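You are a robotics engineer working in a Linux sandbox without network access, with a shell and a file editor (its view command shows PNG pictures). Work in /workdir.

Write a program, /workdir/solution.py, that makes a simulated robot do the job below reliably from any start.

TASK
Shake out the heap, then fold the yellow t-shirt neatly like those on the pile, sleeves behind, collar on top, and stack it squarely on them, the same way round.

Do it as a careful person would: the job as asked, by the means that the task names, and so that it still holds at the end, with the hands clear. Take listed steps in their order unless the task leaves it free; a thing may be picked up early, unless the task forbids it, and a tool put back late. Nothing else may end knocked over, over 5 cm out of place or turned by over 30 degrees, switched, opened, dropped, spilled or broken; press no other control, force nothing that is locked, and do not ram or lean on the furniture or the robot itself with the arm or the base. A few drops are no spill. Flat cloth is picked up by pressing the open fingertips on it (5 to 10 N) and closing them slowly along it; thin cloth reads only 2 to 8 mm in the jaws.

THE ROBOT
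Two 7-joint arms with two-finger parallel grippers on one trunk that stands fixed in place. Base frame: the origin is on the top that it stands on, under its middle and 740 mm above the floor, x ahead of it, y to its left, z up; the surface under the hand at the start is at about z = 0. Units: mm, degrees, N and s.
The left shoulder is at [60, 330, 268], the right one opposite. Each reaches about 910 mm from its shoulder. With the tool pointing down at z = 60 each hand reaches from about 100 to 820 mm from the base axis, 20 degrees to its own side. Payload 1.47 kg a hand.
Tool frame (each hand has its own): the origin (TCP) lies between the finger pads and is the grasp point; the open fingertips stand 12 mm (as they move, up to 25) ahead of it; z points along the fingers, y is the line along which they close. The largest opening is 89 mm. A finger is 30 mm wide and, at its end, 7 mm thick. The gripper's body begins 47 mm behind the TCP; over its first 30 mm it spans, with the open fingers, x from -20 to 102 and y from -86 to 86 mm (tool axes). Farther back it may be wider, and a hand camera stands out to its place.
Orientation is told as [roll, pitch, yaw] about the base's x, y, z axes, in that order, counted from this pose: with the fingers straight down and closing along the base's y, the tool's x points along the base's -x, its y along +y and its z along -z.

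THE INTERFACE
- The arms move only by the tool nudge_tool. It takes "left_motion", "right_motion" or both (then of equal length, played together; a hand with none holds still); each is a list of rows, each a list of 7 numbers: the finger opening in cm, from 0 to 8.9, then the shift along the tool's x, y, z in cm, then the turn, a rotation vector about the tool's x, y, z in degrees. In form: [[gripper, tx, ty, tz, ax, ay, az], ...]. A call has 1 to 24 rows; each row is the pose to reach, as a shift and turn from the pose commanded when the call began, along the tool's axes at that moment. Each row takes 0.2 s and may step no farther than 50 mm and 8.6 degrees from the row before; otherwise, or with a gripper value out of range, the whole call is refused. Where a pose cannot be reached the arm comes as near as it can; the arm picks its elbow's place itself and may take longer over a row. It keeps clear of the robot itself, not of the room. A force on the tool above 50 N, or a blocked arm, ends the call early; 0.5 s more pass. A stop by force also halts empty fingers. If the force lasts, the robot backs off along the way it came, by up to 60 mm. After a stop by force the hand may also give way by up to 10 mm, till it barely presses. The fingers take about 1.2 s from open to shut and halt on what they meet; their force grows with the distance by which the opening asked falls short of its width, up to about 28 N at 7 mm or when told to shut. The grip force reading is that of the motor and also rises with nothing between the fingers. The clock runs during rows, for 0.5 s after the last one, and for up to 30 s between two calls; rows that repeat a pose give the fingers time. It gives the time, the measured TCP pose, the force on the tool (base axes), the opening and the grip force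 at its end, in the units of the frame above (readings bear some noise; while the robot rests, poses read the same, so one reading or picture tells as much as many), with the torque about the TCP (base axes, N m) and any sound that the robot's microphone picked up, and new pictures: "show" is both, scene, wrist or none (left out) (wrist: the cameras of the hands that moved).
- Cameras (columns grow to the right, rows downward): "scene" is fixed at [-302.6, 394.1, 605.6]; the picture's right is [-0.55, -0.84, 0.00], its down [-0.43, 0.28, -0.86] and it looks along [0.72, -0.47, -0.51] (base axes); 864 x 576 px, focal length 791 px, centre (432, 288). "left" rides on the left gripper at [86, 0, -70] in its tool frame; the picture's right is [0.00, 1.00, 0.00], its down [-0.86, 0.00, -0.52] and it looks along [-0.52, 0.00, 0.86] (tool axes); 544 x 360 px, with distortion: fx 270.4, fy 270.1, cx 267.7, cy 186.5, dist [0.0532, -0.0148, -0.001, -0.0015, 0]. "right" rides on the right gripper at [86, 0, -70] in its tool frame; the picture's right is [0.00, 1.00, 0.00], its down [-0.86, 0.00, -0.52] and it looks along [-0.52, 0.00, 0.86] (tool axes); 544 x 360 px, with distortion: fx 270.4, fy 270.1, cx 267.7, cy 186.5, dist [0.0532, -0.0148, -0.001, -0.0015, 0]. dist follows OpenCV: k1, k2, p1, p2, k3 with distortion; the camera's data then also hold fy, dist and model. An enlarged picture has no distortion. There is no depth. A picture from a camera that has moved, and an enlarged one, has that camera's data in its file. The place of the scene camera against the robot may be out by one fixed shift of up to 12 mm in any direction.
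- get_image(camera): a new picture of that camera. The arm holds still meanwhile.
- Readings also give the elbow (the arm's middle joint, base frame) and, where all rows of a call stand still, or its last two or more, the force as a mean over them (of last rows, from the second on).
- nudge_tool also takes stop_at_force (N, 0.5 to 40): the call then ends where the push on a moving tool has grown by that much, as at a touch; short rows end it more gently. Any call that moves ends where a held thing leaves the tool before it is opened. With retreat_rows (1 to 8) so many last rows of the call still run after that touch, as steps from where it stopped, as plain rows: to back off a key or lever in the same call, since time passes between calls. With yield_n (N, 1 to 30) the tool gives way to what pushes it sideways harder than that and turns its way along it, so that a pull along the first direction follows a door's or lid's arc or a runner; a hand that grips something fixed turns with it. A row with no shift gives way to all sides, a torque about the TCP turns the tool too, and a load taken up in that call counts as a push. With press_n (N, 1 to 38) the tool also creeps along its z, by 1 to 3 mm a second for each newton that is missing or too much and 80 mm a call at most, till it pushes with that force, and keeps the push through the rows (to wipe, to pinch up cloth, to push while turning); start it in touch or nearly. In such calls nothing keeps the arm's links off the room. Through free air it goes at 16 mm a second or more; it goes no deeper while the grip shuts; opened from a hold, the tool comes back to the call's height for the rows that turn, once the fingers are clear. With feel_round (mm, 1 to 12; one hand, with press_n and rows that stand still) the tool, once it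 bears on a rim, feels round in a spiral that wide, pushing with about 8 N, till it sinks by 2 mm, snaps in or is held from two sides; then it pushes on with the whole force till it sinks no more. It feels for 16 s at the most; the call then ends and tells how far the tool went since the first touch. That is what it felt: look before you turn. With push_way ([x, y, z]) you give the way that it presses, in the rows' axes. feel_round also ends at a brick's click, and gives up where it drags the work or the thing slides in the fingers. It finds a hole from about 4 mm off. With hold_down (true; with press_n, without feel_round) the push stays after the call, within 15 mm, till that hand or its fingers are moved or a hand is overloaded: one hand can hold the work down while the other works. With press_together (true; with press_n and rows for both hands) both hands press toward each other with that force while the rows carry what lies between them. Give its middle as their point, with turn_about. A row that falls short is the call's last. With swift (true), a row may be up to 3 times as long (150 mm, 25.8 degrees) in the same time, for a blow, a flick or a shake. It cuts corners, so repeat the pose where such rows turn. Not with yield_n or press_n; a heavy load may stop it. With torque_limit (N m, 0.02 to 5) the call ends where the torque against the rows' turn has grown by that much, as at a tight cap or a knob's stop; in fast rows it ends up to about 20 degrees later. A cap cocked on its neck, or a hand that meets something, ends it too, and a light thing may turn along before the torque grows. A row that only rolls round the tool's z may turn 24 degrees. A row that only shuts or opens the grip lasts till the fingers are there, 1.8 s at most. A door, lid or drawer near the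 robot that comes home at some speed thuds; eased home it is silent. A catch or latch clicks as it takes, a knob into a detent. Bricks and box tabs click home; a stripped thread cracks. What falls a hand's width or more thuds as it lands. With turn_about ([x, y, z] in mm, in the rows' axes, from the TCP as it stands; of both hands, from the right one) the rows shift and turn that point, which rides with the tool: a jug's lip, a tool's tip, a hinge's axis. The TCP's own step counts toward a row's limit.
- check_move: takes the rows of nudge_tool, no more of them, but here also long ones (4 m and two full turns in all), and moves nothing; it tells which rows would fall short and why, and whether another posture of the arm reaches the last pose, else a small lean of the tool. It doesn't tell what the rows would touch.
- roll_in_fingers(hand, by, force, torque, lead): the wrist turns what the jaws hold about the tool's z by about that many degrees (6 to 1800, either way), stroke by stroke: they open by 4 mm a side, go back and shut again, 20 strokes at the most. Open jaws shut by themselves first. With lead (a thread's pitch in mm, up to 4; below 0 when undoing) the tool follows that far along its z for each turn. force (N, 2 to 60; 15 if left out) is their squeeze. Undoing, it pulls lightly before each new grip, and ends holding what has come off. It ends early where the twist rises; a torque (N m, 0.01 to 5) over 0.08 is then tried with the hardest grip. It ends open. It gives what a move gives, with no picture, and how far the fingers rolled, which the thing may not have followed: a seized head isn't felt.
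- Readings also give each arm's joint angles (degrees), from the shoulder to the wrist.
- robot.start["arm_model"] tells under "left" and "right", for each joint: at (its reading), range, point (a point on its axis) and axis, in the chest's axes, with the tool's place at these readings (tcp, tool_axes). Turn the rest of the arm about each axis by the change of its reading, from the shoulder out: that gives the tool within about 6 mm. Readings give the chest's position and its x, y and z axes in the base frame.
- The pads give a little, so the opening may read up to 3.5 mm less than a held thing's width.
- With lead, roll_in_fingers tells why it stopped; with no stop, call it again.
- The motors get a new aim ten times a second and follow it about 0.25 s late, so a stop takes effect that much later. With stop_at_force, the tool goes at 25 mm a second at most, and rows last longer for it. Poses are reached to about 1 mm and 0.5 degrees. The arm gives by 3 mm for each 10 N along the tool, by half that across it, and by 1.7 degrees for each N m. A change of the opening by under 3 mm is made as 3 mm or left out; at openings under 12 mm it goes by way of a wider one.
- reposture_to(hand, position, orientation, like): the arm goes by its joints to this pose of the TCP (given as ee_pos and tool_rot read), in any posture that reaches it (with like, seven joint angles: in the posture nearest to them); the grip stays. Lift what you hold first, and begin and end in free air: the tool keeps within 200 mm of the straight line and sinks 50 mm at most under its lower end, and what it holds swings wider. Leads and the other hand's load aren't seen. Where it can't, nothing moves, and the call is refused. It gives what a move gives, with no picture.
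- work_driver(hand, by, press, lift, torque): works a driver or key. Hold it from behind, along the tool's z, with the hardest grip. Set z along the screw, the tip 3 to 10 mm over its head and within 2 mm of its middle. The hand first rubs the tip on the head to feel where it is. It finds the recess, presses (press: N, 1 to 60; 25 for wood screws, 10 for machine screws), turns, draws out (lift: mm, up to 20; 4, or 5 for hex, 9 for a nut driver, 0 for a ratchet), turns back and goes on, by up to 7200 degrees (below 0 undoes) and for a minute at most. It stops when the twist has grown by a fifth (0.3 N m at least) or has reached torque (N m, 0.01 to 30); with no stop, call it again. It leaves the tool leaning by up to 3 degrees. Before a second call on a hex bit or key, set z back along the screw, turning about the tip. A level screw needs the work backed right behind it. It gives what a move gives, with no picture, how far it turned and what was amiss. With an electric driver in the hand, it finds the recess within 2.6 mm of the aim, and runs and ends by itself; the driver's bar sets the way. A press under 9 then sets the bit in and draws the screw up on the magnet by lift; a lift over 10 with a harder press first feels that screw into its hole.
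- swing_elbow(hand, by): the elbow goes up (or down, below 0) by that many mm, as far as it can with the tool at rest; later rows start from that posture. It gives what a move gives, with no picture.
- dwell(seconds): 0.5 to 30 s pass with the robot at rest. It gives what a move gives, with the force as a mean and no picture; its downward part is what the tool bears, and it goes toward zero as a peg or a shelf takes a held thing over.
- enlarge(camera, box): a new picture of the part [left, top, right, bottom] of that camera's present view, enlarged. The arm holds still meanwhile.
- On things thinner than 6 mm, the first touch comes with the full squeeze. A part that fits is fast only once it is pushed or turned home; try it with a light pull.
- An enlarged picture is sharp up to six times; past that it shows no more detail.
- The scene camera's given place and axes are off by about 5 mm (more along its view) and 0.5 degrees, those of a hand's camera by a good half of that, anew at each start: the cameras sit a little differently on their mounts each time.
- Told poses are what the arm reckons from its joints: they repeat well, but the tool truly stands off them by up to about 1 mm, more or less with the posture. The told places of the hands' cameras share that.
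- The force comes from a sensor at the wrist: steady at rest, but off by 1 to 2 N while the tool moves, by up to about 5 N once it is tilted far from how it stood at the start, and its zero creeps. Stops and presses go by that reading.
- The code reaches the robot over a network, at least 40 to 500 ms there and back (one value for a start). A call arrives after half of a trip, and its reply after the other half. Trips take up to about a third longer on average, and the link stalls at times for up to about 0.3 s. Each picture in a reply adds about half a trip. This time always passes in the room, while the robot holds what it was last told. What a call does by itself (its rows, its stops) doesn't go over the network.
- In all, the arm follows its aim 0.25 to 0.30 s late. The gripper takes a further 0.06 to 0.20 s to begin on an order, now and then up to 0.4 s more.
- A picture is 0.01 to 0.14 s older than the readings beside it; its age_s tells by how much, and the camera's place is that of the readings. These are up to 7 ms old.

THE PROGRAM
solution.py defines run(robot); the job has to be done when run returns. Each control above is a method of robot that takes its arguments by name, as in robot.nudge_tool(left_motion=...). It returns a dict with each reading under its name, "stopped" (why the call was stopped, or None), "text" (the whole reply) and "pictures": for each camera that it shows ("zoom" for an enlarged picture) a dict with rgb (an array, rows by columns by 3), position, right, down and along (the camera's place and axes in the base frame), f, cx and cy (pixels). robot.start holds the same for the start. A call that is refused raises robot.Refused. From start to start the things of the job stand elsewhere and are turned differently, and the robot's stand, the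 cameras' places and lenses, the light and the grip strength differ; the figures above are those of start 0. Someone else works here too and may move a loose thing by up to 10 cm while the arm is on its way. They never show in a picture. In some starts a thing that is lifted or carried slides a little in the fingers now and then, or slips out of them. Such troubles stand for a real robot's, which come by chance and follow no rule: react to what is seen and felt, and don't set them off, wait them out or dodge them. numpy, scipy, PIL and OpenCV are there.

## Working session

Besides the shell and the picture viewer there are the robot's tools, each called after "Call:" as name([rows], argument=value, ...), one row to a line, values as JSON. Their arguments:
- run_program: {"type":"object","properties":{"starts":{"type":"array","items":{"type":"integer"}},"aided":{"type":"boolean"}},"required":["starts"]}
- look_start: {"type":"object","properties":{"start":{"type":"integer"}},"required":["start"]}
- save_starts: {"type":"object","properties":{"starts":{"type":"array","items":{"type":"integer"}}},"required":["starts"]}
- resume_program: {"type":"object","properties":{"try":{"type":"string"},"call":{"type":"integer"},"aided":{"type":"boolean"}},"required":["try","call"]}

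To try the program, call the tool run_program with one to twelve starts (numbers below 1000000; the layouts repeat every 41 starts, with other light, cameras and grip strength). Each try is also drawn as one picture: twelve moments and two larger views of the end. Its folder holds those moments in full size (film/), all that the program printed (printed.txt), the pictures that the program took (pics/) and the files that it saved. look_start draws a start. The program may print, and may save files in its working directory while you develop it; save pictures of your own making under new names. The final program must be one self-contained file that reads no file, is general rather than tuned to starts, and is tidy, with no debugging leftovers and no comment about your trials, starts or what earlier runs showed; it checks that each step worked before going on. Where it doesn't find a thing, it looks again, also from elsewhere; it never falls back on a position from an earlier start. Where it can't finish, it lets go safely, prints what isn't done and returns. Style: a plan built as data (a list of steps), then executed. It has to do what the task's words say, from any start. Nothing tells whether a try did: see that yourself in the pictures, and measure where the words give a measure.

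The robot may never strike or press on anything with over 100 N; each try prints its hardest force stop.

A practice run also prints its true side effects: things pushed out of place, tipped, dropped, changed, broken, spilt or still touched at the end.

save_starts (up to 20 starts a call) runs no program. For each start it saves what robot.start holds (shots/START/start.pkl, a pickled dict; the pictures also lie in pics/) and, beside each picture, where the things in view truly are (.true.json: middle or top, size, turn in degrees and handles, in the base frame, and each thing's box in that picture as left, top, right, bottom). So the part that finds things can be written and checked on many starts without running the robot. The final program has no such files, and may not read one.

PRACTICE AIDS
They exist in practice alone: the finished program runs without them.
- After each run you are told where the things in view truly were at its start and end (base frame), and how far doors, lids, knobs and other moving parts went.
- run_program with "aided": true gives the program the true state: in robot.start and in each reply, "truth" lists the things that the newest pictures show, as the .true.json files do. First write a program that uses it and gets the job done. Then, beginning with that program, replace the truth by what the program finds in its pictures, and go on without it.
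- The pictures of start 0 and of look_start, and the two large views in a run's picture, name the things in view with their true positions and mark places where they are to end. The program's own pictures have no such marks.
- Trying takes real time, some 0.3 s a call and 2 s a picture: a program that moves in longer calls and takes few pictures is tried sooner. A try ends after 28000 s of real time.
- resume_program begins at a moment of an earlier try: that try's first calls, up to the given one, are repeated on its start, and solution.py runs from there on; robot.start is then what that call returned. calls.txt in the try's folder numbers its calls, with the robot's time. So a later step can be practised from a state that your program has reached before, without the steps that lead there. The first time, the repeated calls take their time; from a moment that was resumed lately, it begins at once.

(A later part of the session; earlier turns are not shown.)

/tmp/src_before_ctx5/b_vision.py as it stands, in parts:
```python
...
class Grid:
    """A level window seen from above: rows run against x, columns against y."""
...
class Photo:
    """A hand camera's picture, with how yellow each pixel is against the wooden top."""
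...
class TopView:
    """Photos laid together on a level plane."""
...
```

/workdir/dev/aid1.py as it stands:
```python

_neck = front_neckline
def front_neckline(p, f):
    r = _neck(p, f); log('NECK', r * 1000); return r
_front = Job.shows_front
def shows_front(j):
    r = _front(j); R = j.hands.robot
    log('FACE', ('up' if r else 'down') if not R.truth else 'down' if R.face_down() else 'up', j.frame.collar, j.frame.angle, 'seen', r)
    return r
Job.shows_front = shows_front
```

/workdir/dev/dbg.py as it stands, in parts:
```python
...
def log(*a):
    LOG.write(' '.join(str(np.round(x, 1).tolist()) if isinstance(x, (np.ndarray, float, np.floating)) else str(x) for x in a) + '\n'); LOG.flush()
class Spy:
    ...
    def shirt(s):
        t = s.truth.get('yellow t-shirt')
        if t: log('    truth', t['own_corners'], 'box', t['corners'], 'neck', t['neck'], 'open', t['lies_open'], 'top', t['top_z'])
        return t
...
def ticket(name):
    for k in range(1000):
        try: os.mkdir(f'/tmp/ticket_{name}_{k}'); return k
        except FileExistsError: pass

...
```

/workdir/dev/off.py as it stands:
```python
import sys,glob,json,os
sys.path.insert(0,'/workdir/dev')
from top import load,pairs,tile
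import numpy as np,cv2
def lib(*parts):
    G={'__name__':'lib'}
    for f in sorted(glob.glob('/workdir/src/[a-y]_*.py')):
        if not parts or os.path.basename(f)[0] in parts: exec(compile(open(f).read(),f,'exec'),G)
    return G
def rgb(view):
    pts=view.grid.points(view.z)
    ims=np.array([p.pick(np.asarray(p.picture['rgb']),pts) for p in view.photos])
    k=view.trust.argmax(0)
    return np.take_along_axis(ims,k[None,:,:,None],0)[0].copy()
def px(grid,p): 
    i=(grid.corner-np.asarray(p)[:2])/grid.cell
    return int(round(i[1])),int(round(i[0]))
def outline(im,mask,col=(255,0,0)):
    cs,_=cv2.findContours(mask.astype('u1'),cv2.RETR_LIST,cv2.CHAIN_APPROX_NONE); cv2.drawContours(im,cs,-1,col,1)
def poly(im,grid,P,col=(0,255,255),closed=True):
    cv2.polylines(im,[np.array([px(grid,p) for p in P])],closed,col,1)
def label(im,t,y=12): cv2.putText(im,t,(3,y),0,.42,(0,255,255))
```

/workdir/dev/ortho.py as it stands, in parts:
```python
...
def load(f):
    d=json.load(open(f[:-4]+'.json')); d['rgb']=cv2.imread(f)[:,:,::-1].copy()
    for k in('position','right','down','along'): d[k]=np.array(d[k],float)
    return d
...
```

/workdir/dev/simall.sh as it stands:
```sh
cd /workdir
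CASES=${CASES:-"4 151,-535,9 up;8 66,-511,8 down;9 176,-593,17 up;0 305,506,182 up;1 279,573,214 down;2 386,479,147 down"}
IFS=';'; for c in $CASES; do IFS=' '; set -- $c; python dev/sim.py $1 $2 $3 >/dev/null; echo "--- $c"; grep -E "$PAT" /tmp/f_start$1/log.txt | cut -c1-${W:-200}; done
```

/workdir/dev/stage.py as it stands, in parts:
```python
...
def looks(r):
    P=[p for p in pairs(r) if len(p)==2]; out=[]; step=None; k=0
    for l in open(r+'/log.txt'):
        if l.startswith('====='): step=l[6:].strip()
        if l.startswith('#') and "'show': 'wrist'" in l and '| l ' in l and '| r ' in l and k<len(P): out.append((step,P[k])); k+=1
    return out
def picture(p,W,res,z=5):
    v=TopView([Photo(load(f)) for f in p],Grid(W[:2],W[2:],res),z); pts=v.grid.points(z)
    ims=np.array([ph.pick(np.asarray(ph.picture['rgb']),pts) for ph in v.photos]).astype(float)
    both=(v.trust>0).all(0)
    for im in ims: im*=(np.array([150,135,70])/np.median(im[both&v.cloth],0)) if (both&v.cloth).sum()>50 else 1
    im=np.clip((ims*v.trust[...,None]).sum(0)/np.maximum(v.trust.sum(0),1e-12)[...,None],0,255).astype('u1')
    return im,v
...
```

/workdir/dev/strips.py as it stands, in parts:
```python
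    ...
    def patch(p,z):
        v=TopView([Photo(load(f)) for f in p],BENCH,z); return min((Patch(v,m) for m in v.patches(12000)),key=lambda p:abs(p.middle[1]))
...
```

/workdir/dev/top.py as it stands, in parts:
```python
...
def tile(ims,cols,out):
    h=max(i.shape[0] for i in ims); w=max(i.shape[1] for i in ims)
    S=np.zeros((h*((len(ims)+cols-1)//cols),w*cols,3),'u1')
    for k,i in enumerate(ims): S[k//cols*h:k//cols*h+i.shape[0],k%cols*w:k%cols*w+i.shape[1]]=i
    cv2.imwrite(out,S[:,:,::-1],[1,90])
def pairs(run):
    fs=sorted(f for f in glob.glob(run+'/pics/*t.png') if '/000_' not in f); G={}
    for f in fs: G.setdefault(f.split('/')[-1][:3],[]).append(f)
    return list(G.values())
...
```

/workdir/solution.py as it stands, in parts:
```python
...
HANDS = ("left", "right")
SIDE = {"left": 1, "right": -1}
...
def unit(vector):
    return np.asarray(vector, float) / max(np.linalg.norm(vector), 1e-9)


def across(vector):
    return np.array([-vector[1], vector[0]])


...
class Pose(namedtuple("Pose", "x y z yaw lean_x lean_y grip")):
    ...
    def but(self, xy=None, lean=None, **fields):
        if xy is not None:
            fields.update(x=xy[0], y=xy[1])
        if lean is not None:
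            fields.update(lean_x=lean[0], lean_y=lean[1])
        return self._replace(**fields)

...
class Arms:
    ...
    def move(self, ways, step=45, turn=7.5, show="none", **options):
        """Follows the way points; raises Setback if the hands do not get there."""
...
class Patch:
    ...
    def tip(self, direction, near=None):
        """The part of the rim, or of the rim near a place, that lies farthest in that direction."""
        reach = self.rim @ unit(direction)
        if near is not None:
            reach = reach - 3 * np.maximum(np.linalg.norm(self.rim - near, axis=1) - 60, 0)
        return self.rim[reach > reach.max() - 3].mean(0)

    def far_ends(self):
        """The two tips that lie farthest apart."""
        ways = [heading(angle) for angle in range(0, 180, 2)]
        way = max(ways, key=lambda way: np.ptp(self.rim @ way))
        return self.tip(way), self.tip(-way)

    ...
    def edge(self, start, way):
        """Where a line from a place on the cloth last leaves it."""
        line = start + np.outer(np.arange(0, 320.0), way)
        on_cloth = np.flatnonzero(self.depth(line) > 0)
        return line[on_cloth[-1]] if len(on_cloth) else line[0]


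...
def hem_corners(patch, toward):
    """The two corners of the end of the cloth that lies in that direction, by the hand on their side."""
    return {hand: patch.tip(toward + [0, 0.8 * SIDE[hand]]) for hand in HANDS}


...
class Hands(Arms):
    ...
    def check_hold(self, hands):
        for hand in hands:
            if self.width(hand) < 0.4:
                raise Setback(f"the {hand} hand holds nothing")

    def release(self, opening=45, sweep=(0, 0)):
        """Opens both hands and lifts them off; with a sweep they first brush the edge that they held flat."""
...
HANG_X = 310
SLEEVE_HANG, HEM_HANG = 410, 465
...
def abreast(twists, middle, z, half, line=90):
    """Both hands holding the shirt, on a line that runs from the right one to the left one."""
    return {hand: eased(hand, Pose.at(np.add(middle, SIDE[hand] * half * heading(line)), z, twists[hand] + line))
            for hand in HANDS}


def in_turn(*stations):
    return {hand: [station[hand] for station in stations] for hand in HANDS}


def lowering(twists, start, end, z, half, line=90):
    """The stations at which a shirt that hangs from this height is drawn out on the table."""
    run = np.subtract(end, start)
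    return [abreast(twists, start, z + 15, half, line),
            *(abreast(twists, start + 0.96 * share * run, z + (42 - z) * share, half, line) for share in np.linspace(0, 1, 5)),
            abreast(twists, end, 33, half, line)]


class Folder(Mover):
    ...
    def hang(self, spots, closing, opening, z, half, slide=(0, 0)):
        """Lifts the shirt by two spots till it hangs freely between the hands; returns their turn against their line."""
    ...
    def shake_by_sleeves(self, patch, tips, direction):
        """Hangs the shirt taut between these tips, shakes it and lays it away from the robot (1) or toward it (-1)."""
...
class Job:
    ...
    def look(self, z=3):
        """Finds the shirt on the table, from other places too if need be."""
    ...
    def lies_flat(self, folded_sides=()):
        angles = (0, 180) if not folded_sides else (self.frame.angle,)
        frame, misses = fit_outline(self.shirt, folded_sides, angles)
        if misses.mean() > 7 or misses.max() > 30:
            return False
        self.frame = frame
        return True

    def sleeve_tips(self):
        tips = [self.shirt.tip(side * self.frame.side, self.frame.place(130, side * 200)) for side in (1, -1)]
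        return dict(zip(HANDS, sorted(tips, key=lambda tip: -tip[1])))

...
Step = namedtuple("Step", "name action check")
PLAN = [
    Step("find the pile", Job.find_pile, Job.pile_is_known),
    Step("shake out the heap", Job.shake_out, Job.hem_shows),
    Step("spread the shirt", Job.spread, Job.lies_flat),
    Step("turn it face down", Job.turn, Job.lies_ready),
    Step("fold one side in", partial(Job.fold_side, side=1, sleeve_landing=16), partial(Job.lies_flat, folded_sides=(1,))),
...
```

View /workdir/pics/a.jpg

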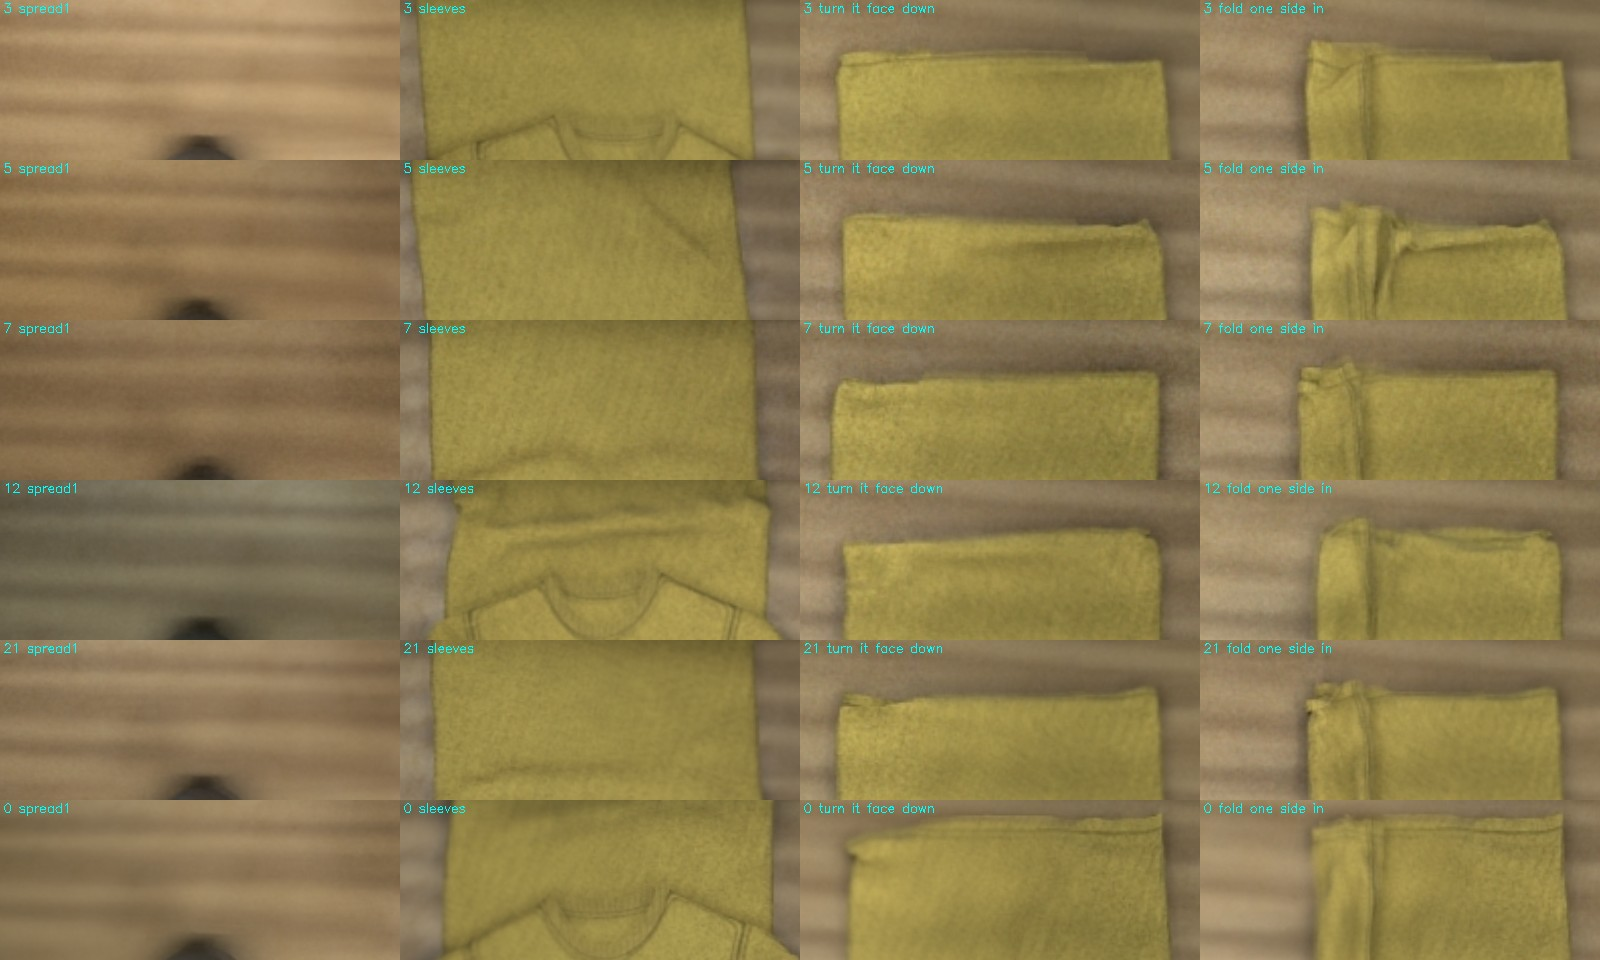

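```bash
cd /workdir && awk '/===== spread/{p=1} /===== turn/{p=0} p' runs/035_start26/log.txt | cut -c1-250 | tail -16; awk '/===== push the pile back/{p=1} p' runs/035_start5/log.txt | grep -v "^#\|truth\|COLLAR\|BLOCK" | cut -c1-200;  for r in runs/035_*; do echo $r; grep -E "^PUSH|===== push" $r/log.txt | cut -c1-100; done
```

```text
HEM [228.9, 145.7] [226.3, -152.5] 298.2
    rooms [10, 15, -18, -14, 27] 0.2s
#27 [322s t=58.9] nudge {'swift': True}  | l [241, 123, 112] [0, 0, 90] F[0.0, -0.1, -0.1] w40.5 e3 j51,-29,-3,164,-2,44,-40 | r [239, -131, 112] [0, 0, -91] F[0.3, 0.1, -0.4] w40.0 e-5 j51,-31,-3,166,-2,45,-40
#28 [327s t=60.4] nudge   | l [242, 124, 30] [0, 0, 90] F[0.0, 0.0, 0.0] w40.5 e62 j52,-10,-4,168,-1,22,-41 | r [238, -130, 30] [0, 0, -90] F[0.0, 0.2, 0.3] w40.0 e57 j51,-12,-4,170,-2,22,-40
#29 [344s t=62.5] nudge {'press_n': 7}  | l [263, 122, 27] [0, 0, 89] F[-1.4, -0.9, 5.4] w3.7 e75 j50,-7,-5,166,-2,21,-43 | r [259, -130, 27] [0, 0, -90] F[-2.0, 0.4, 7.0] w3.9 e71 j50,-8,-5,167,-2,21,-43
#30 [372s t=65.4] nudge   | l [311, 128, 463] [0, 0, 90] F[0.1, -0.5, -0.4] w3.7 e15 j46,-24,-5,101,-2,103,-49 | r [309, -127, 464] [0, 0, -90] F[0.2, -0.2, -0.6] w3.7 e16 j48,-24,-6,101,-3,103,-48
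#31 [388s t=67.5] nudge {'swift': True}  | l [309, 129, 466] [0, 0, 90] F[-0.3, -0.3, -0.2] w3.7 e16 j47,-24,-6,100,-2,104,-48 | r [310, -129, 465] [0, 0, -90] F[-0.1, 0.3, -0.6] w3.7 e15 j47,-24,-5,100,-2,104,-49
#32 [412s t=71.2] nudge   | l [407, 128, 316] [0, 0, 90] F[-0.1, -0.4, -0.1] w3.7 e48 j46,-16,-14,118,-4,77,-56 | r [406, -129, 315] [0, 0, -90] F[0.2, 0.4, -0.9] w3.7 e47 j46,-16,-14,118,-4,77,-57
#33 [438s t=74.4] nudge   | l [131, 130, 32] [6, 0, 90] F[0.2, -0.2, 0.0] w3.7 e27 j66,-24,4,178,14,28,-34 | r [130, -128, 33] [-6, 0, -90] F[0.5, 0.4, -0.5] w3.7 e28 j66,-24,3,178,14,29,-34
#34 [453s t=76.3] nudge   | l [131, 130, 33] [6, 0, 90] F[0.1, -0.2, 0.0] w44.4 e28 j65,-24,3,178,14,29,-34 | r [130, -128, 33] [-6, 0, -90] F[0.5, -0.2, -0.6] w45.3 e28 j66,-24,3,178,14,29,-34
#35 [463s t=78.2] nudge   | l [131, 130, 118] [6, 0, 90] F[-0.1, -0.1, 0.0] w44.4 e-21 j63,-46,3,173,9,56,-30 | r [130, -129, 118] [-6, 0, -90] F[-0.2, 0.4, -0.5] w45.3 e-24 j63,-46,4,173,10,56,-30
#37 [467s t=81.1] nudge {'show': 'wrist', 'swift': True}  | l [330, 109, 439] [0, 26, 0] F[0.1, -0.1, -0.2] w88.8 e101 j78,-4,-47,84,12,120,-144 | r [332, -109, 439] [0, 26, 0] F[0.1, -0.1, -0.4] w88.8 e102 j78,-3,-47,84,13,120,-145
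    truth [[111.0, -159.0, 2.0], [108.0, 152.0, 4.0], [394.0, 165.0, 1.0], [433.0, -228.0, 14.0]] box [[437.0, -242.0, 5.0], [484.0, 151.0, 4.0], [108.0, 152.0, 4.0], [114.0, -162.0, 12.0]] neck [520.0, -7.0, -11.0] open 0.9 top 37.0
LOOK [312.4, -12.4] 140548
FIT () [527.2, -9.1] 179.7 miss 2.1 9.5
CHECK spread the shirt ok
===== push the pile back
    piles [([357.0, 250.0, 31.0], -177.0), ([366.0, 252.0, 10.0], -180.0)]
PILE [357.3, 252.1] -174.3 232.2 184.6 expected [354.2, 252.9] 184.0
PUSH 270 [357.3, 252.1] -174.3 -> [354.6, 574.1] -146.2 r 310.9
    piles [([334.0, 560.0, 31.0], -144.0), ([339.0, 559.0, 10.0], -146.0)]
PILE [333.9, 564.2] -141.9 234.4 183.9 expected [354.6, 574.1] 213.8
PUSH 90 [333.9, 564.2] -141.9 -> [345.9, 554.5] -145.4 r 378.9
    piles [([343.0, 550.0, 31.0], -146.0), ([349.0, 549.0, 10.0], -148.0)]
PILE [344.2, 553.9] -145.1 234.8 183.4 expected [345.9, 554.5] 214.6
PUSH 270 [344.2, 553.9] -145.1 -> [335.9, 566.5] -147.6 r 363.2
    piles [([328.0, 565.0, 31.0], -144.0), ([333.0, 564.0, 10.0], -146.0)]
PILE [328.6, 569.0] -142.6 233.9 183.4 expected [335.9, 566.5] 212.4
PUSH 90 [328.6, 569.0] -142.6 -> [340.2, 558.9] -145.5 r 381.4
    piles [([338.0, 554.0, 31.0], -147.0), ([343.0, 553.0, 10.0], -148.0)]
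PILE [339.0, 557.4] -146.1 234.2 183.3 expected [340.2, 558.9] 214.5
PUSH 180 [339.0, 557.4] -146.1 -> [357.1, 573.2] -146.5 r 237.2
    room 4 [(0, 'left', 'joint', (-4, 4, [-42, -27, -8, 185, 5, 20, 160], [206, 469, 23, 394, -6, 2, 79]))]
    SHORT 
PRINT push the pile back the left hand did not reach its place
END
runs/035_start0
===== push the pile near
PUSH 90 [299.7, 507.6] -177.9 -> [354.9, 249.5] -177.0 r 273.6
===== push the pile back
PUSH 270 [357.2, 252.4] -177.2 -> [298.4, 506.8] -177.9 r 253.1
runs/035_start12
===== push the pile near
PUSH 90 [387.2, 490.9] 147.3 -> [354.9, 250.0] -177.0 r 290.5
===== push the pile back
PUSH 270 [355.7, 249.0] -174.7 -> [387.1, 490.8] 147.3 r 263.9
runs/035_start16
===== push the pile near
PUSH 0 [81.9, -530.1] -17.6 -> [225.0, -568.6] -2.2 r 189.0
PUSH 90 [233.3, -548.0] 0.3 -> [354.3, -249.7] -3.3 r 235.8
===== push the pile back
PUSH 270 [339.3, -255.5] -0.6 -> [139.1, -585.6] -39.7 r 228.3
PUSH 180 [141.5, -603.7] -36.3 -> [72.1, -554.0] -20.5 r 296.3
PUSH 90 [69.3, -560.4] -17.4 -> [82.0, -530.1] -17.5 r 298.4
runs/035_start21
===== push the pile near
PUSH 0 [290.9, 503.3] 152.7 -> [196.7, 554.8] -176.0 r 349.4
PUSH 180 [190.8, 538.4] 180.0 -> [282.5, 543.1] 177.5 r 208.6
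PUSH 90 [281.0, 538.2] 178.0 -> [354.8, 250.1] -176.8 r 263.9
===== push the pile back
PUSH 270 [352.1, 252.2] -179.9 -> [306.0, 502.2] 163.0 r 228.2
PUSH 0 [329.8, 504.6] 163.5 -> [282.2, 510.9] 153.4 r 355.6
PUSH 180 [277.6, 522.4] 151.2 -> [294.1, 509.5] 153.0 r 266.2
runs/035_start26
===== push the pile near
PUSH 0 [158.1, -592.8] 17.0 -> [227.2, -570.5] -1.2 r 241.8
PUSH 90 [233.7, -575.1] 3.8 -> [353.4, -246.9] -3.5 r 239.1
===== push the pile back
PUSH 270 [347.0, -249.6] -3.2 -> [221.2, -592.2] -0.0 r 221.4
PUSH 180 [237.6, -596.0] 4.1 -> [158.2, -592.9] 17.1 r 313.2
runs/035_start29
===== push the pile near
PUSH 0 [97.3, -579.2] -13.5 -> [163.1, -597.8] -15.5 r 235.3
PUSH 90 [169.3, -595.4] -12.7 -> [354.4, -250.1] -3.1 r 231.5
===== push the pile back
PUSH 270 [341.6, -247.5] -3.7 -> [149.4, -617.5] -31.0 r 236.5
PUSH 180 [154.6, -622.0] -28.5 -> [97.0, -579.8] -13.5 r 319.9
runs/035_start3
===== push the pile near
PUSH 90 [349.5, 566.9] 165.3 -> [354.8, 250.0] -177.0 r 287.5
===== push the pile back
PUSH 270 [369.9, 260.1] -173.6 -> [349.5, 566.8] 165.3 r 281.0
runs/035_start4
===== push the pile near
PUSH 0 [151.9, -537.7] 8.5 -> [265.7, -528.0] 8.6 r 228.0
PUSH 180 [275.9, -518.5] 10.8 -> [215.2, -536.2] -7.5 r 355.7
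PUSH 90 [218.8, -526.5] -5.0 -> [353.3, -249.1] -3.3 r 223.7
===== push the pile back
PUSH 270 [337.5, -244.5] -0.6 -> [214.8, -555.6] -10.4 r 213.3
PUSH 180 [232.8, -561.0] -5.4 -> [151.4, -542.3] 8.2 r 289.1
runs/035_start5
===== push the pile near
PUSH 0 [354.5, 574.1] -146.3 -> [273.6, 523.1] -156.4 r 407.0
PUSH 90 [266.4, 519.3] -153.6 -> [355.1, 249.9] -177.0 r 281.5
===== push the pile back
PUSH 270 [357.3, 252.1] -174.3 -> [354.6, 574.1] -146.2 r 310.9
PUSH 90 [333.9, 564.2] -141.9 -> [345.9, 554.5] -145.4 r 378.9
PUSH 270 [344.2, 553.9] -145.1 -> [335.9, 566.5] -147.6 r 363.2
PUSH 90 [328.6, 569.0] -142.6 -> [340.2, 558.9] -145.5 r 381.4
PUSH 180 [339.0, 557.4] -146.1 -> [357.1, 573.2] -146.5 r 237.2
runs/035_start7
===== push the pile near
PUSH 0 [275.3, 474.6] 161.9 -> [197.0, 507.5] -173.4 r 322.8
PUSH 90 [185.1, 487.7] -172.2 -> [325.0, 236.0] -172.3 r 176.6
runs/035_start8
===== push the pile near
PUSH 0 [67.8, -514.7] 7.8 -> [376.7, -334.5] 23.1 r 195.4
PUSH 90 [380.2, -323.8] 25.8 -> [351.5, -245.3] 0.6 r 293.1
===== push the pile back
PUSH 270 [364.6, -238.1] 0.5 -> [207.8, -541.8] -22.7 r 220.9
PUSH 180 [216.3, -545.0] -18.7 -> [67.7, -514.8] 7.8 r 212.4
runs/035_start9
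===== push the pile near
PUSH 0 [113.2, -574.4] -13.0 -> [208.7, -587.8] -9.2 r 226.7
PUSH 90 [217.4, -585.8] -6.7 -> [352.0, -245.9] -4.6 r 240.5
===== push the pile back
PUSH 270 [345.4, -249.3] -1.9 -> [187.8, -600.4] -23.5 r 241.0
PUSH 180 [195.6, -610.7] -17.9 -> [113.2, -574.5] -13.0 r 322.8
```

```bash
cd /workdir && cat dev/pilecases.sh; python - <<'E'
import sys; sys.path.insert(0,'/workdir/dev')
from off import *
G=lib(); globals().update(G); ims=[]
import glob
for r in sorted(glob.glob('runs/035_*'))+sorted(glob.glob('runs/034_*')):
    P=[p for p in pairs(r) if len(p)==1][:1]; s=1 if 'left' in P[0][0] else -1
    ph=[Photo(load(p[0])) for p in P]
    g=Grid((-100,660),sorted((s*200,s*800)),3); v=TopView(ph,g,0); im=np.clip(128+300*v.green,0,255).astype('u1'); im=np.dstack([im]*3).copy(); im[~v.seen]=(0,0,120); im[v.cloth]=(200,200,0)
    label(im,r[5:]); ims.append(im)
tile(ims,8,'/workdir/pics/a.jpg')
E
```

```text
PILE=1 CASES="4 151,-535,9 up;8 66,-511,8 down;9 176,-593,17 up;8 134,-532,-27 down;8 83,-531,-18 down;8 176,-490,30 down;8 60,-560,33 down;8 60,-560,-33 down;8 75,-513,-9 down;8 97,-579,-13 down;1 276,474,162 down;1 279,573,214 down;1 279,480,214 down;1 279,480,147 down;1 390,573,214 down;1 390,573,147 down" PAT='why|PRINT|FAILED|room (-|[0-9] )|Error|PUSH' W=170 bash dev/simall.sh | uniq | head -${N:-90}
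```

View /workdir/pics/a.jpg

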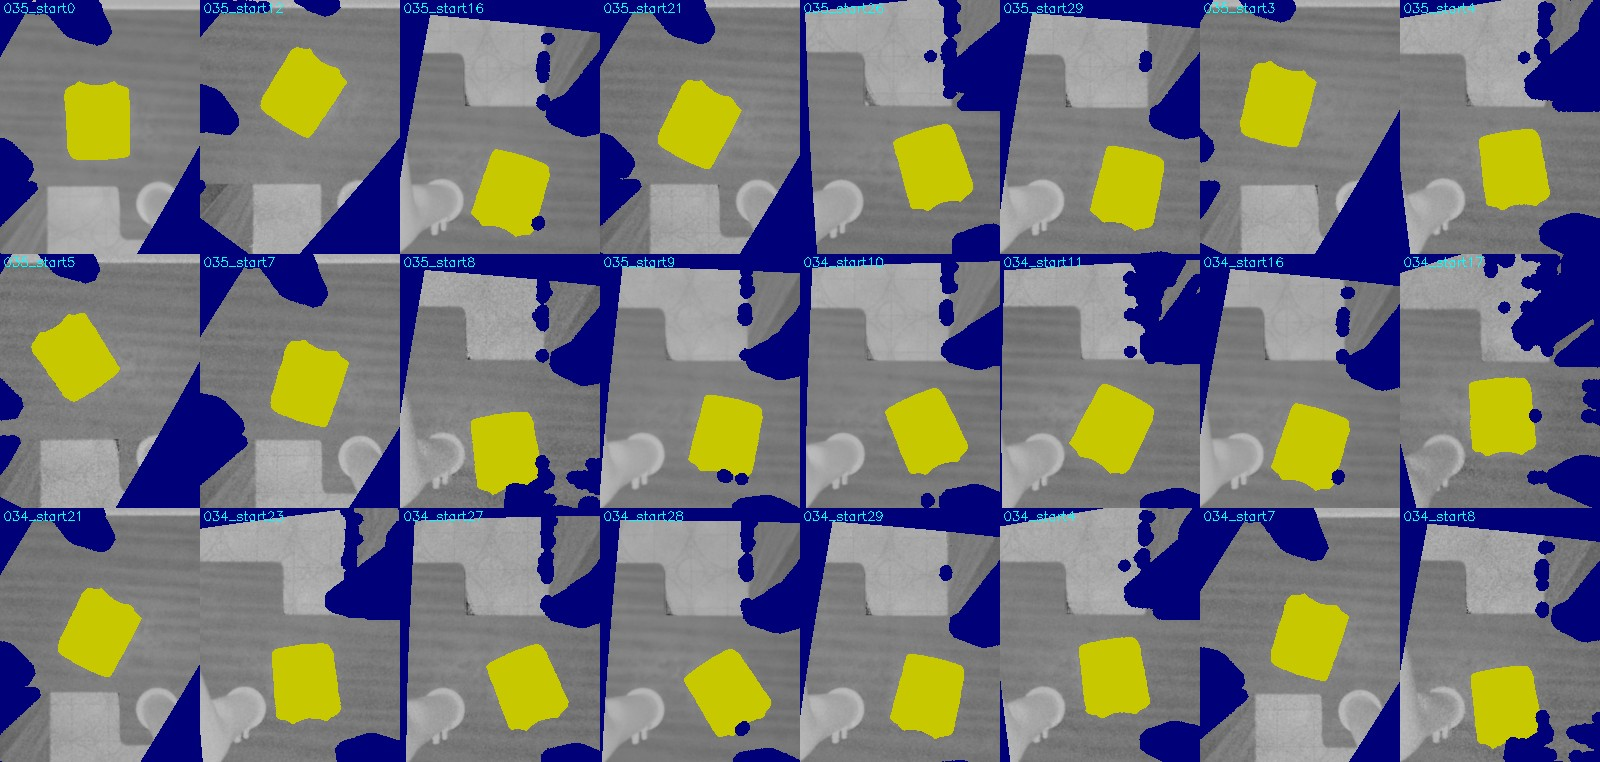

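```bash
cd /workdir && cat > dev/hem1.py <<'E'

VARS = [dict(inset=15, lean=0, back=0), dict(inset=15, lean=20, back=0), dict(inset=15, lean=0, back=10),
        dict(inset=28, lean=0, back=10), dict(inset=22, lean=14, back=6), dict(inset=28, lean=20, back=0)]
def by_hem(s, patch, direction, inset, lean, back):
    toward = np.array([direction, 0.0])
    corners = hem_corners(patch, toward)
    hem = unit(corners["left"] - corners["right"])
    inward = across(hem) * -np.sign(across(hem) @ toward)
    spots = {hand: patch.edge(corners[hand] - 22 * SIDE[hand] * hem + 60 * inward, -inward) + inset * inward for hand in HANDS}
    half = np.linalg.norm(spots["left"] - spots["right"]) / 2
    twists = s.hang(spots, inward, 40, HEM_HANG, half, slide=20 * inward)
    half += 2; z = HEM_HANG; lay = (100, 500 - inset)
    hold = dict(s.pose)
    strokes = [(30, -50), (-30, 30), (30, -50), (-30, 30), (0, 0), (0, 0)]
    s.move({hand: [hold[hand].but(x=HANG_X + ahead, y=SIDE[hand] * half, z=z + up) for ahead, up in strokes] for hand in HANDS}, step=140, swift=True)
    st = lowering(twists, (lay[0], 0), (lay[1], 0), 440, half)
    if back:
        st[-1:] = [abreast(twists, (lay[1], 0), 46, half), abreast(twists, (lay[1] - back, 0), 31, half)]
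        st[-3] = abreast(twists, (lay[1] - 15, 0), 50, half)
    for k, share in ((-1, 1), (-2, 1), (-3, 1 if back else 0.5)):
        st[k] = {h: p.but(lean=p.lean - share * lean * toward, x=p.x - share * lean * 0.4 * direction) for h, p in st[k].items()}
    s.move(in_turn(*st), step=35)
    s.check_hold(HANDS)
    s.release()

def trial(job):
    k = ticket('hem1')
    job.look()
    tips = dict(zip(HANDS, sorted(job.shirt.far_ends(), key=lambda tip: -tip[1])))
    for n in range(3):
        job.hands.shake_by_sleeves(job.shirt, tips, -1); job.look()
        v = (k + 2 * n) % 6; log('=====', 'var%d' % v, VARS[v])
        by_hem(job.hands, job.shirt, 1, **VARS[v]); job.look()
        log('===== sleeves')
        if not job.lies_flat(): log('NOT FLAT'); return
        tips = job.sleeve_tips()
PLAN[:] = [Step('trial', trial, lambda j: True)]
E
rm -rf /tmp/ticket_*; cat src/[a-y]_*.py dev/dbg.py dev/dbg2.py dev/aid1.py dev/hem1.py > solution.py
```

```text
(no output)
```

Call:
run_program(starts=[0,1,2,3,5,6,7,12,13,14,15,19], aided=true)

```text
start 0: the program ran to its end; ended at 214 s after 86 calls; force stops 0; side effects: none; picture: runs/036_start0/film.png
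truly, at the start (base frame, mm): yellow t-shirt middle [227.0, 42.0, 32.0], its own corners (two of the hem, then the upper outer ends) [[223.0, 121.0, 1.0], [232.0, 49.0, 1.0], [129.0, -7.0, 1.0], [304.0, 97.0, 1.0]], the middle of its top edge [205.0, -42.0, 5.0], 20% lying open; folded yellow t-shirt middle [305.0, 506.0, 31.0], turned -88.0 degrees; folded yellow t-shirt middle [315.0, 511.0, 10.0], turned -91.0 degrees
truly, at the end (base frame, mm): yellow t-shirt middle [286.0, -2.0, 4.0], its own corners (two of the hem, then the upper outer ends) [[499.0, 160.0, 2.0], [505.0, -160.0, 2.0], [192.0, -168.0, 5.0], [186.0, 150.0, 1.0]], the middle of its top edge [88.0, -1.0, 2.0], 94% lying open

start 1: the program ran to its end; ended at 207 s after 83 calls; force stops 0; side effects: none; picture: runs/036_start1/film.png
truly, at the start (base frame, mm): yellow t-shirt middle [209.0, 48.0, 32.0], its own corners (two of the hem, then the upper outer ends) [[213.0, -31.0, 1.0], [204.0, 41.0, 1.0], [307.0, 97.0, 1.0], [132.0, -7.0, 1.0]], the middle of its top edge [231.0, 132.0, 5.0], 21% lying open; folded yellow t-shirt middle [318.0, 484.0, 31.0], turned -64.0 degrees; folded yellow t-shirt middle [325.0, 489.0, 10.0], turned -66.0 degrees
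truly, at the end (base frame, mm): yellow t-shirt middle [284.0, 6.0, 5.0], its own corners (two of the hem, then the upper outer ends) [[500.0, -157.0, 2.0], [504.0, 157.0, 2.0], [189.0, 183.0, 11.0], [200.0, -184.0, 13.0]], the middle of its top edge [87.0, 13.0, 2.0], 91% lying open

start 2: the program ran to its end; ended at 194 s after 84 calls; force stops 0; side effects: none; picture: runs/036_start2/film.png
truly, at the start (base frame, mm): yellow t-shirt middle [209.0, 48.0, 32.0], its own corners (two of the hem, then the upper outer ends) [[213.0, -31.0, 1.0], [204.0, 41.0, 1.0], [307.0, 98.0, 1.0], [132.0, -7.0, 1.0]], the middle of its top edge [231.0, 132.0, 5.0], 21% lying open; folded yellow t-shirt middle [351.0, 521.0, 31.0], turned -123.0 degrees; folded yellow t-shirt middle [359.0, 523.0, 10.0], turned -126.0 degrees
truly, at the end (base frame, mm): yellow t-shirt middle [287.0, -5.0, 5.0], its own corners (two of the hem, then the upper outer ends) [[500.0, -163.0, 2.0], [499.0, 154.0, 3.0], [188.0, 175.0, 1.0], [204.0, -161.0, 9.0]], the middle of its top edge [87.0, -12.0, 2.0], 90% lying open

start 3: the program ran to its end; ended at 198 s after 86 calls; force stops 0; side effects: none; picture: runs/036_start3/film.png
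truly, at the start (base frame, mm): yellow t-shirt middle [227.0, 42.0, 32.0], its own corners (two of the hem, then the upper outer ends) [[223.0, 121.0, 1.0], [232.0, 49.0, 1.0], [129.0, -7.0, 1.0], [304.0, 97.0, 1.0]], the middle of its top edge [205.0, -42.0, 5.0], 20% lying open; folded yellow t-shirt middle [350.0, 562.0, 31.0], turned -105.0 degrees; folded yellow t-shirt middle [359.0, 562.0, 10.0], turned -107.0 degrees
truly, at the end (base frame, mm): yellow t-shirt middle [283.0, -10.0, 4.0], its own corners (two of the hem, then the upper outer ends) [[495.0, 155.0, 2.0], [504.0, -159.0, 2.0], [199.0, -170.0, 4.0], [176.0, 143.0, 1.0]], the middle of its top edge [85.0, -18.0, 2.0], 93% lying open

start 5: the program ran to its end; ended at 183 s after 83 calls; force stops 0; side effects: none; picture: runs/036_start5/film.png
truly, at the start (base frame, mm): yellow t-shirt middle [209.0, 48.0, 32.0], its own corners (two of the hem, then the upper outer ends) [[213.0, -31.0, 1.0], [204.0, 41.0, 1.0], [307.0, 97.0, 1.0], [132.0, -7.0, 1.0]], the middle of its top edge [231.0, 132.0, 5.0], 21% lying open
truly, at the end (base frame, mm): yellow t-shirt middle [290.0, -8.0, 5.0], its own corners (two of the hem, then the upper outer ends) [[483.0, -159.0, 2.0], [499.0, 151.0, 3.0], [191.0, 166.0, 1.0], [209.0, -158.0, 9.0]], the middle of its top edge [93.0, -17.0, 2.0], 89% lying open

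start 6: the program ran to its end; ended at 79 s after 31 calls; force stops 0; side effects: none; picture: runs/036_start6/film.png
truly, at the start (base frame, mm): yellow t-shirt middle [227.0, 42.0, 32.0], its own corners (two of the hem, then the upper outer ends) [[223.0, 121.0, 1.0], [232.0, 49.0, 1.0], [129.0, -7.0, 1.0], [304.0, 97.0, 1.0]], the middle of its top edge [205.0, -42.0, 5.0], 20% lying open; folded yellow t-shirt middle [288.0, 511.0, 31.0], turned -63.0 degrees; folded yellow t-shirt middle [295.0, 516.0, 10.0], turned -66.0 degrees
truly, at the end (base frame, mm): yellow t-shirt middle [303.0, 19.0, 6.0], its own corners (two of the hem, then the upper outer ends) [[483.0, 124.0, 11.0], [492.0, -157.0, 3.0], [213.0, -158.0, 7.0], [234.0, 164.0, 8.0]], the middle of its top edge [109.0, 42.0, 2.0], 85% lying open

start 7: the program ran to its end; ended at 194 s after 84 calls; force stops 0; side effects: none; picture: runs/036_start7/film.png
truly, at the start (base frame, mm): yellow t-shirt middle [209.0, 48.0, 32.0], its own corners (two of the hem, then the upper outer ends) [[213.0, -31.0, 1.0], [204.0, 41.0, 1.0], [307.0, 98.0, 1.0], [132.0, -7.0, 1.0]], the middle of its top edge [231.0, 132.0, 5.0], 21% lying open; folded yellow t-shirt middle [279.0, 479.0, 31.0], turned -108.0 degrees
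truly, at the end (base frame, mm): yellow t-shirt middle [290.0, 16.0, 5.0], its own corners (two of the hem, then the upper outer ends) [[496.0, -157.0, 2.0], [494.0, 161.0, 1.0], [208.0, 188.0, 7.0], [185.0, -162.0, 7.0]], the middle of its top edge [92.0, 27.0, 2.0], 90% lying open

start 12: the program ran to its end; ended at 188 s after 89 calls; force stops 0; side effects: none; picture: runs/036_start12/film.png
truly, at the start (base frame, mm): yellow t-shirt middle [227.0, 42.0, 32.0], its own corners (two of the hem, then the upper outer ends) [[223.0, 121.0, 1.0], [232.0, 49.0, 1.0], [129.0, -7.0, 1.0], [304.0, 97.0, 1.0]], the middle of its top edge [205.0, -42.0, 5.0], 20% lying open; folded yellow t-shirt middle [386.0, 494.0, 31.0], turned -123.0 degrees; folded yellow t-shirt middle [394.0, 496.0, 10.0], turned -125.0 degrees
truly, at the end (base frame, mm): yellow t-shirt middle [293.0, 4.0, 5.0], its own corners (two of the hem, then the upper outer ends) [[493.0, 164.0, 4.0], [506.0, -144.0, 2.0], [206.0, -172.0, 10.0], [197.0, 159.0, 1.0]], the middle of its top edge [97.0, 8.0, 3.0], 88% lying open

start 13: the program ran to its end; ended at 209 s after 87 calls; force stops 0; side effects: none; picture: runs/036_start13/film.png
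truly, at the start (base frame, mm): yellow t-shirt middle [227.0, 42.0, 32.0], its own corners (two of the hem, then the upper outer ends) [[223.0, 121.0, 1.0], [232.0, 49.0, 1.0], [129.0, -7.0, 1.0], [304.0, 97.0, 1.0]], the middle of its top edge [205.0, -42.0, 5.0], 20% lying open; folded yellow t-shirt middle [341.0, 509.0, 31.0], turned -112.0 degrees; folded yellow t-shirt middle [350.0, 513.0, 10.0], turned -115.0 degrees
truly, at the end (base frame, mm): yellow t-shirt middle [290.0, 4.0, 4.0], its own corners (two of the hem, then the upper outer ends) [[509.0, 160.0, 2.0], [507.0, -158.0, 6.0], [196.0, -165.0, 1.0], [203.0, 168.0, 4.0]], the middle of its top edge [91.0, 9.0, 2.0], 95% lying open

start 14: the program ran to its end; ended at 176 s after 84 calls; force stops 0; side effects: none; picture: runs/036_start14/film.png
truly, at the start (base frame, mm): yellow t-shirt middle [209.0, 48.0, 32.0], its own corners (two of the hem, then the upper outer ends) [[213.0, -31.0, 1.0], [204.0, 41.0, 1.0], [307.0, 98.0, 1.0], [132.0, -7.0, 1.0]], the middle of its top edge [231.0, 132.0, 5.0], 21% lying open; folded yellow t-shirt middle [298.0, 502.0, 31.0], turned -90.0 degrees; folded yellow t-shirt middle [308.0, 505.0, 10.0], turned -92.0 degrees
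truly, at the end (base frame, mm): yellow t-shirt middle [286.0, 5.0, 5.0], its own corners (two of the hem, then the upper outer ends) [[509.0, -156.0, 2.0], [509.0, 156.0, 2.0], [185.0, 167.0, 4.0], [203.0, -170.0, 17.0]], the middle of its top edge [89.0, 1.0, 5.0], 92% lying open

start 15: the program ran to its end; ended at 193 s after 84 calls; force stops 0; side effects: none; picture: runs/036_start15/film.png
truly, at the start (base frame, mm): yellow t-shirt middle [209.0, 48.0, 32.0], its own corners (two of the hem, then the upper outer ends) [[213.0, -31.0, 1.0], [204.0, 41.0, 1.0], [307.0, 97.0, 1.0], [132.0, -7.0, 1.0]], the middle of its top edge [231.0, 132.0, 5.0], 21% lying open; folded yellow t-shirt middle [366.0, 510.0, 31.0], turned -111.0 degrees; folded yellow t-shirt middle [375.0, 514.0, 10.0], turned -113.0 degrees
truly, at the end (base frame, mm): yellow t-shirt middle [291.0, -4.0, 5.0], its own corners (two of the hem, then the upper outer ends) [[497.0, -158.0, 2.0], [502.0, 156.0, 2.0], [188.0, 177.0, 1.0], [211.0, -170.0, 8.0]], the middle of its top edge [93.0, -8.0, 2.0], 91% lying open

start 19: the program ran to its end; ended at 193 s after 83 calls; force stops 0; side effects: none; picture: runs/036_start19/film.png
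truly, at the start (base frame, mm): yellow t-shirt middle [227.0, 42.0, 32.0], its own corners (two of the hem, then the upper outer ends) [[223.0, 121.0, 1.0], [232.0, 49.0, 1.0], [129.0, -7.0, 1.0], [304.0, 97.0, 1.0]], the middle of its top edge [205.0, -42.0, 5.0], 20% lying open; folded yellow t-shirt middle [361.0, 521.0, 31.0], turned -86.0 degrees; folded yellow t-shirt middle [373.0, 528.0, 10.0], turned -89.0 degrees
truly, at the end (base frame, mm): yellow t-shirt middle [287.0, 5.0, 4.0], its own corners (two of the hem, then the upper outer ends) [[503.0, 164.0, 6.0], [510.0, -150.0, 4.0], [192.0, -160.0, 5.0], [194.0, 160.0, 5.0]], the middle of its top edge [89.0, 1.0, 2.0], 94% lying open
```

```bash
cd /workdir; cat > dev/hemview.py <<'E'
import sys,glob; sys.path.insert(0,'/workdir/dev')
from stage import *
cols={}
for r in sys.argv[1:]:
    for n,p in looks(r):
        if n.startswith('var'):
            im,v=picture(p,(440,550,-180,180),1.2); im=np.clip((im.astype(float)-60)*1.9,0,255).astype('u1'); label(im,f'{r[9:]} {n[:4]} {p[0].split("/")[-1][:3]}'); cols.setdefault(n[:4],[]).append(im)
n=max(map(len,cols.values())); z=np.zeros_like(im)
tile([cols[k][i] if i<len(cols[k]) else z for i in range(n) for k in sorted(cols)],len(cols),'/workdir/pics/a.jpg')
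E
python dev/hemview.py runs/036_*; cp pics/a.jpg pics/b.jpg; WIN=40,560,-260,260 python dev/stage.py 4 1.3 "." " 0,None" runs/036_start6
```

```text
Traceback (most recent call last):
  File "/workdir/dev/hemview.py", line 6, in <module>
    if n.startswith('var'):
       ^^^^^^^^^^^^
AttributeError: 'NoneType' object has no attribute 'startswith'
Traceback (most recent call last):
  File "/workdir/dev/stage.py", line 22, in <module>
    for s,p in [x for x in looks(r) if re.search(sys.argv[3],x[0])][sel]:
                                       ~~~~~~~~~^^^^^^^^^^^^^^^^^^
TypeError: expected string or bytes-like object, got 'NoneType'
```

View /workdir/pics/b.jpg

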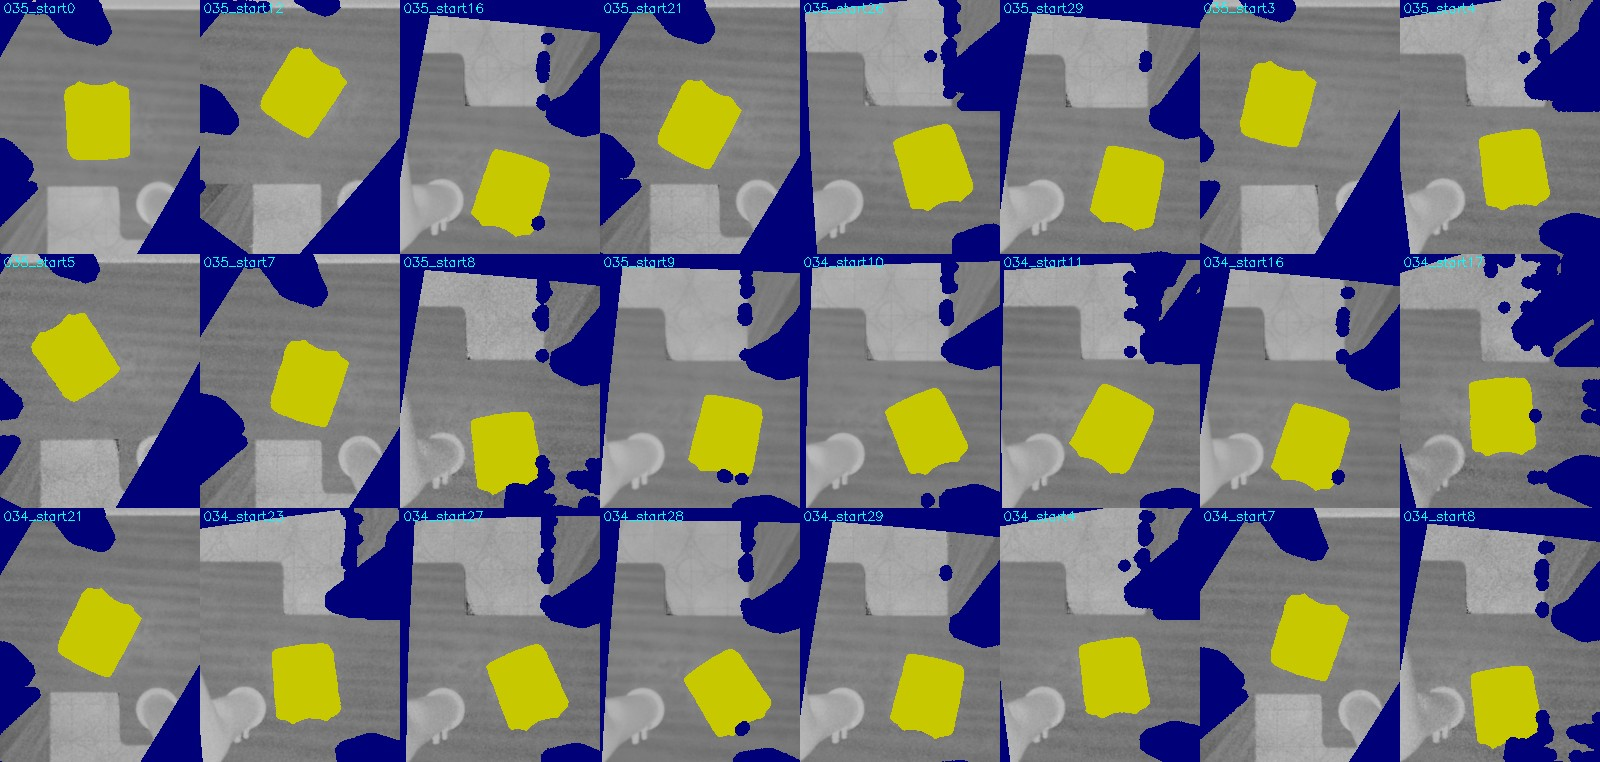

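View /workdir/pics/a.jpg

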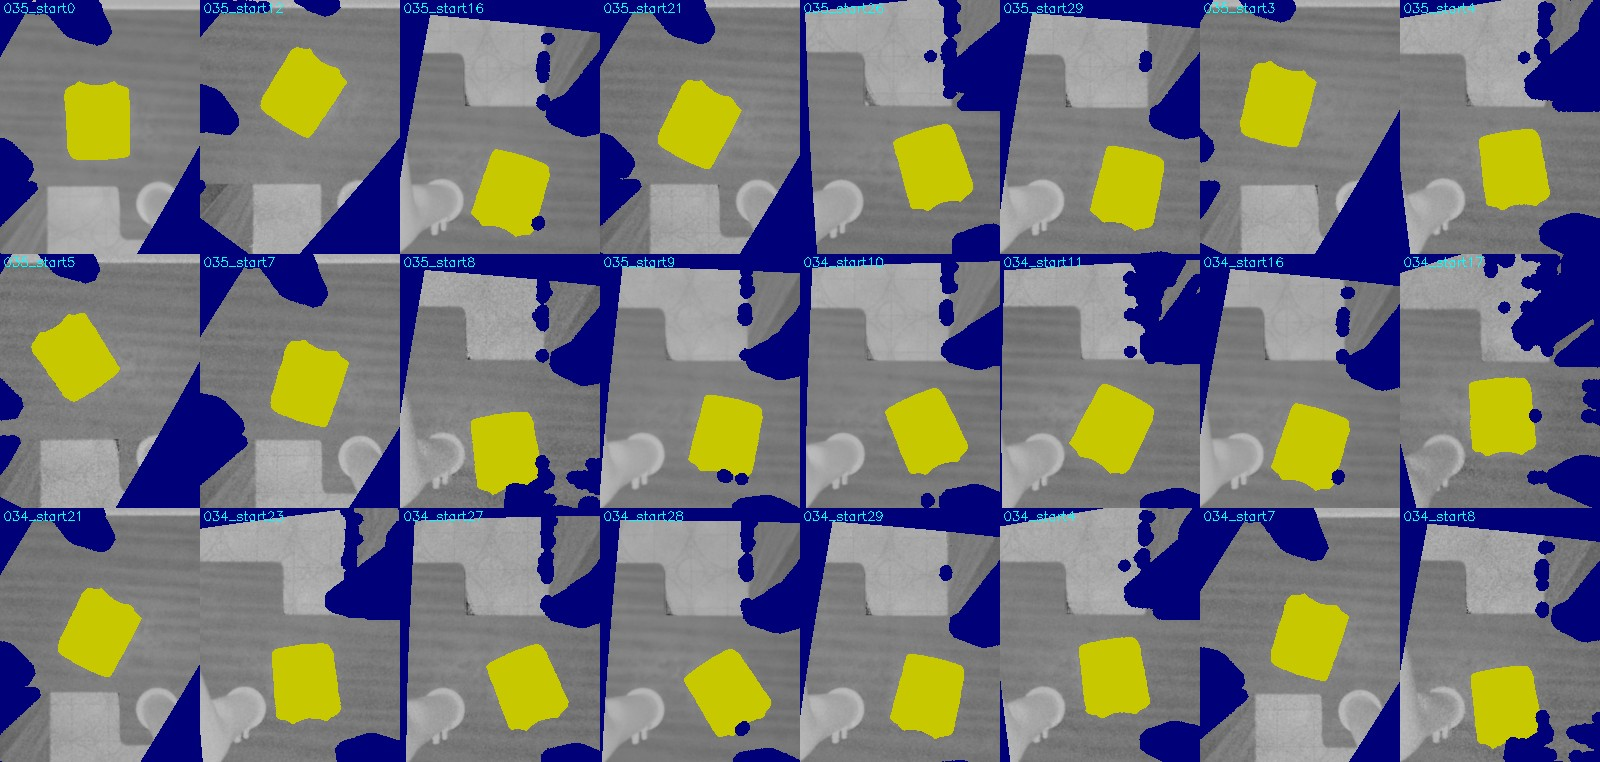

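```bash
cd /workdir && sed -i "s/out=\[\]; step=None; k=0/out=[]; step='-'; k=0/" dev/stage.py && python dev/hemview.py runs/036_* && cp pics/a.jpg pics/b.jpg && WIN=40,560,-260,260 python dev/stage.py 4 1.5 "." " 0,None" runs/036_start6 && echo ok
```

```text
ok
```

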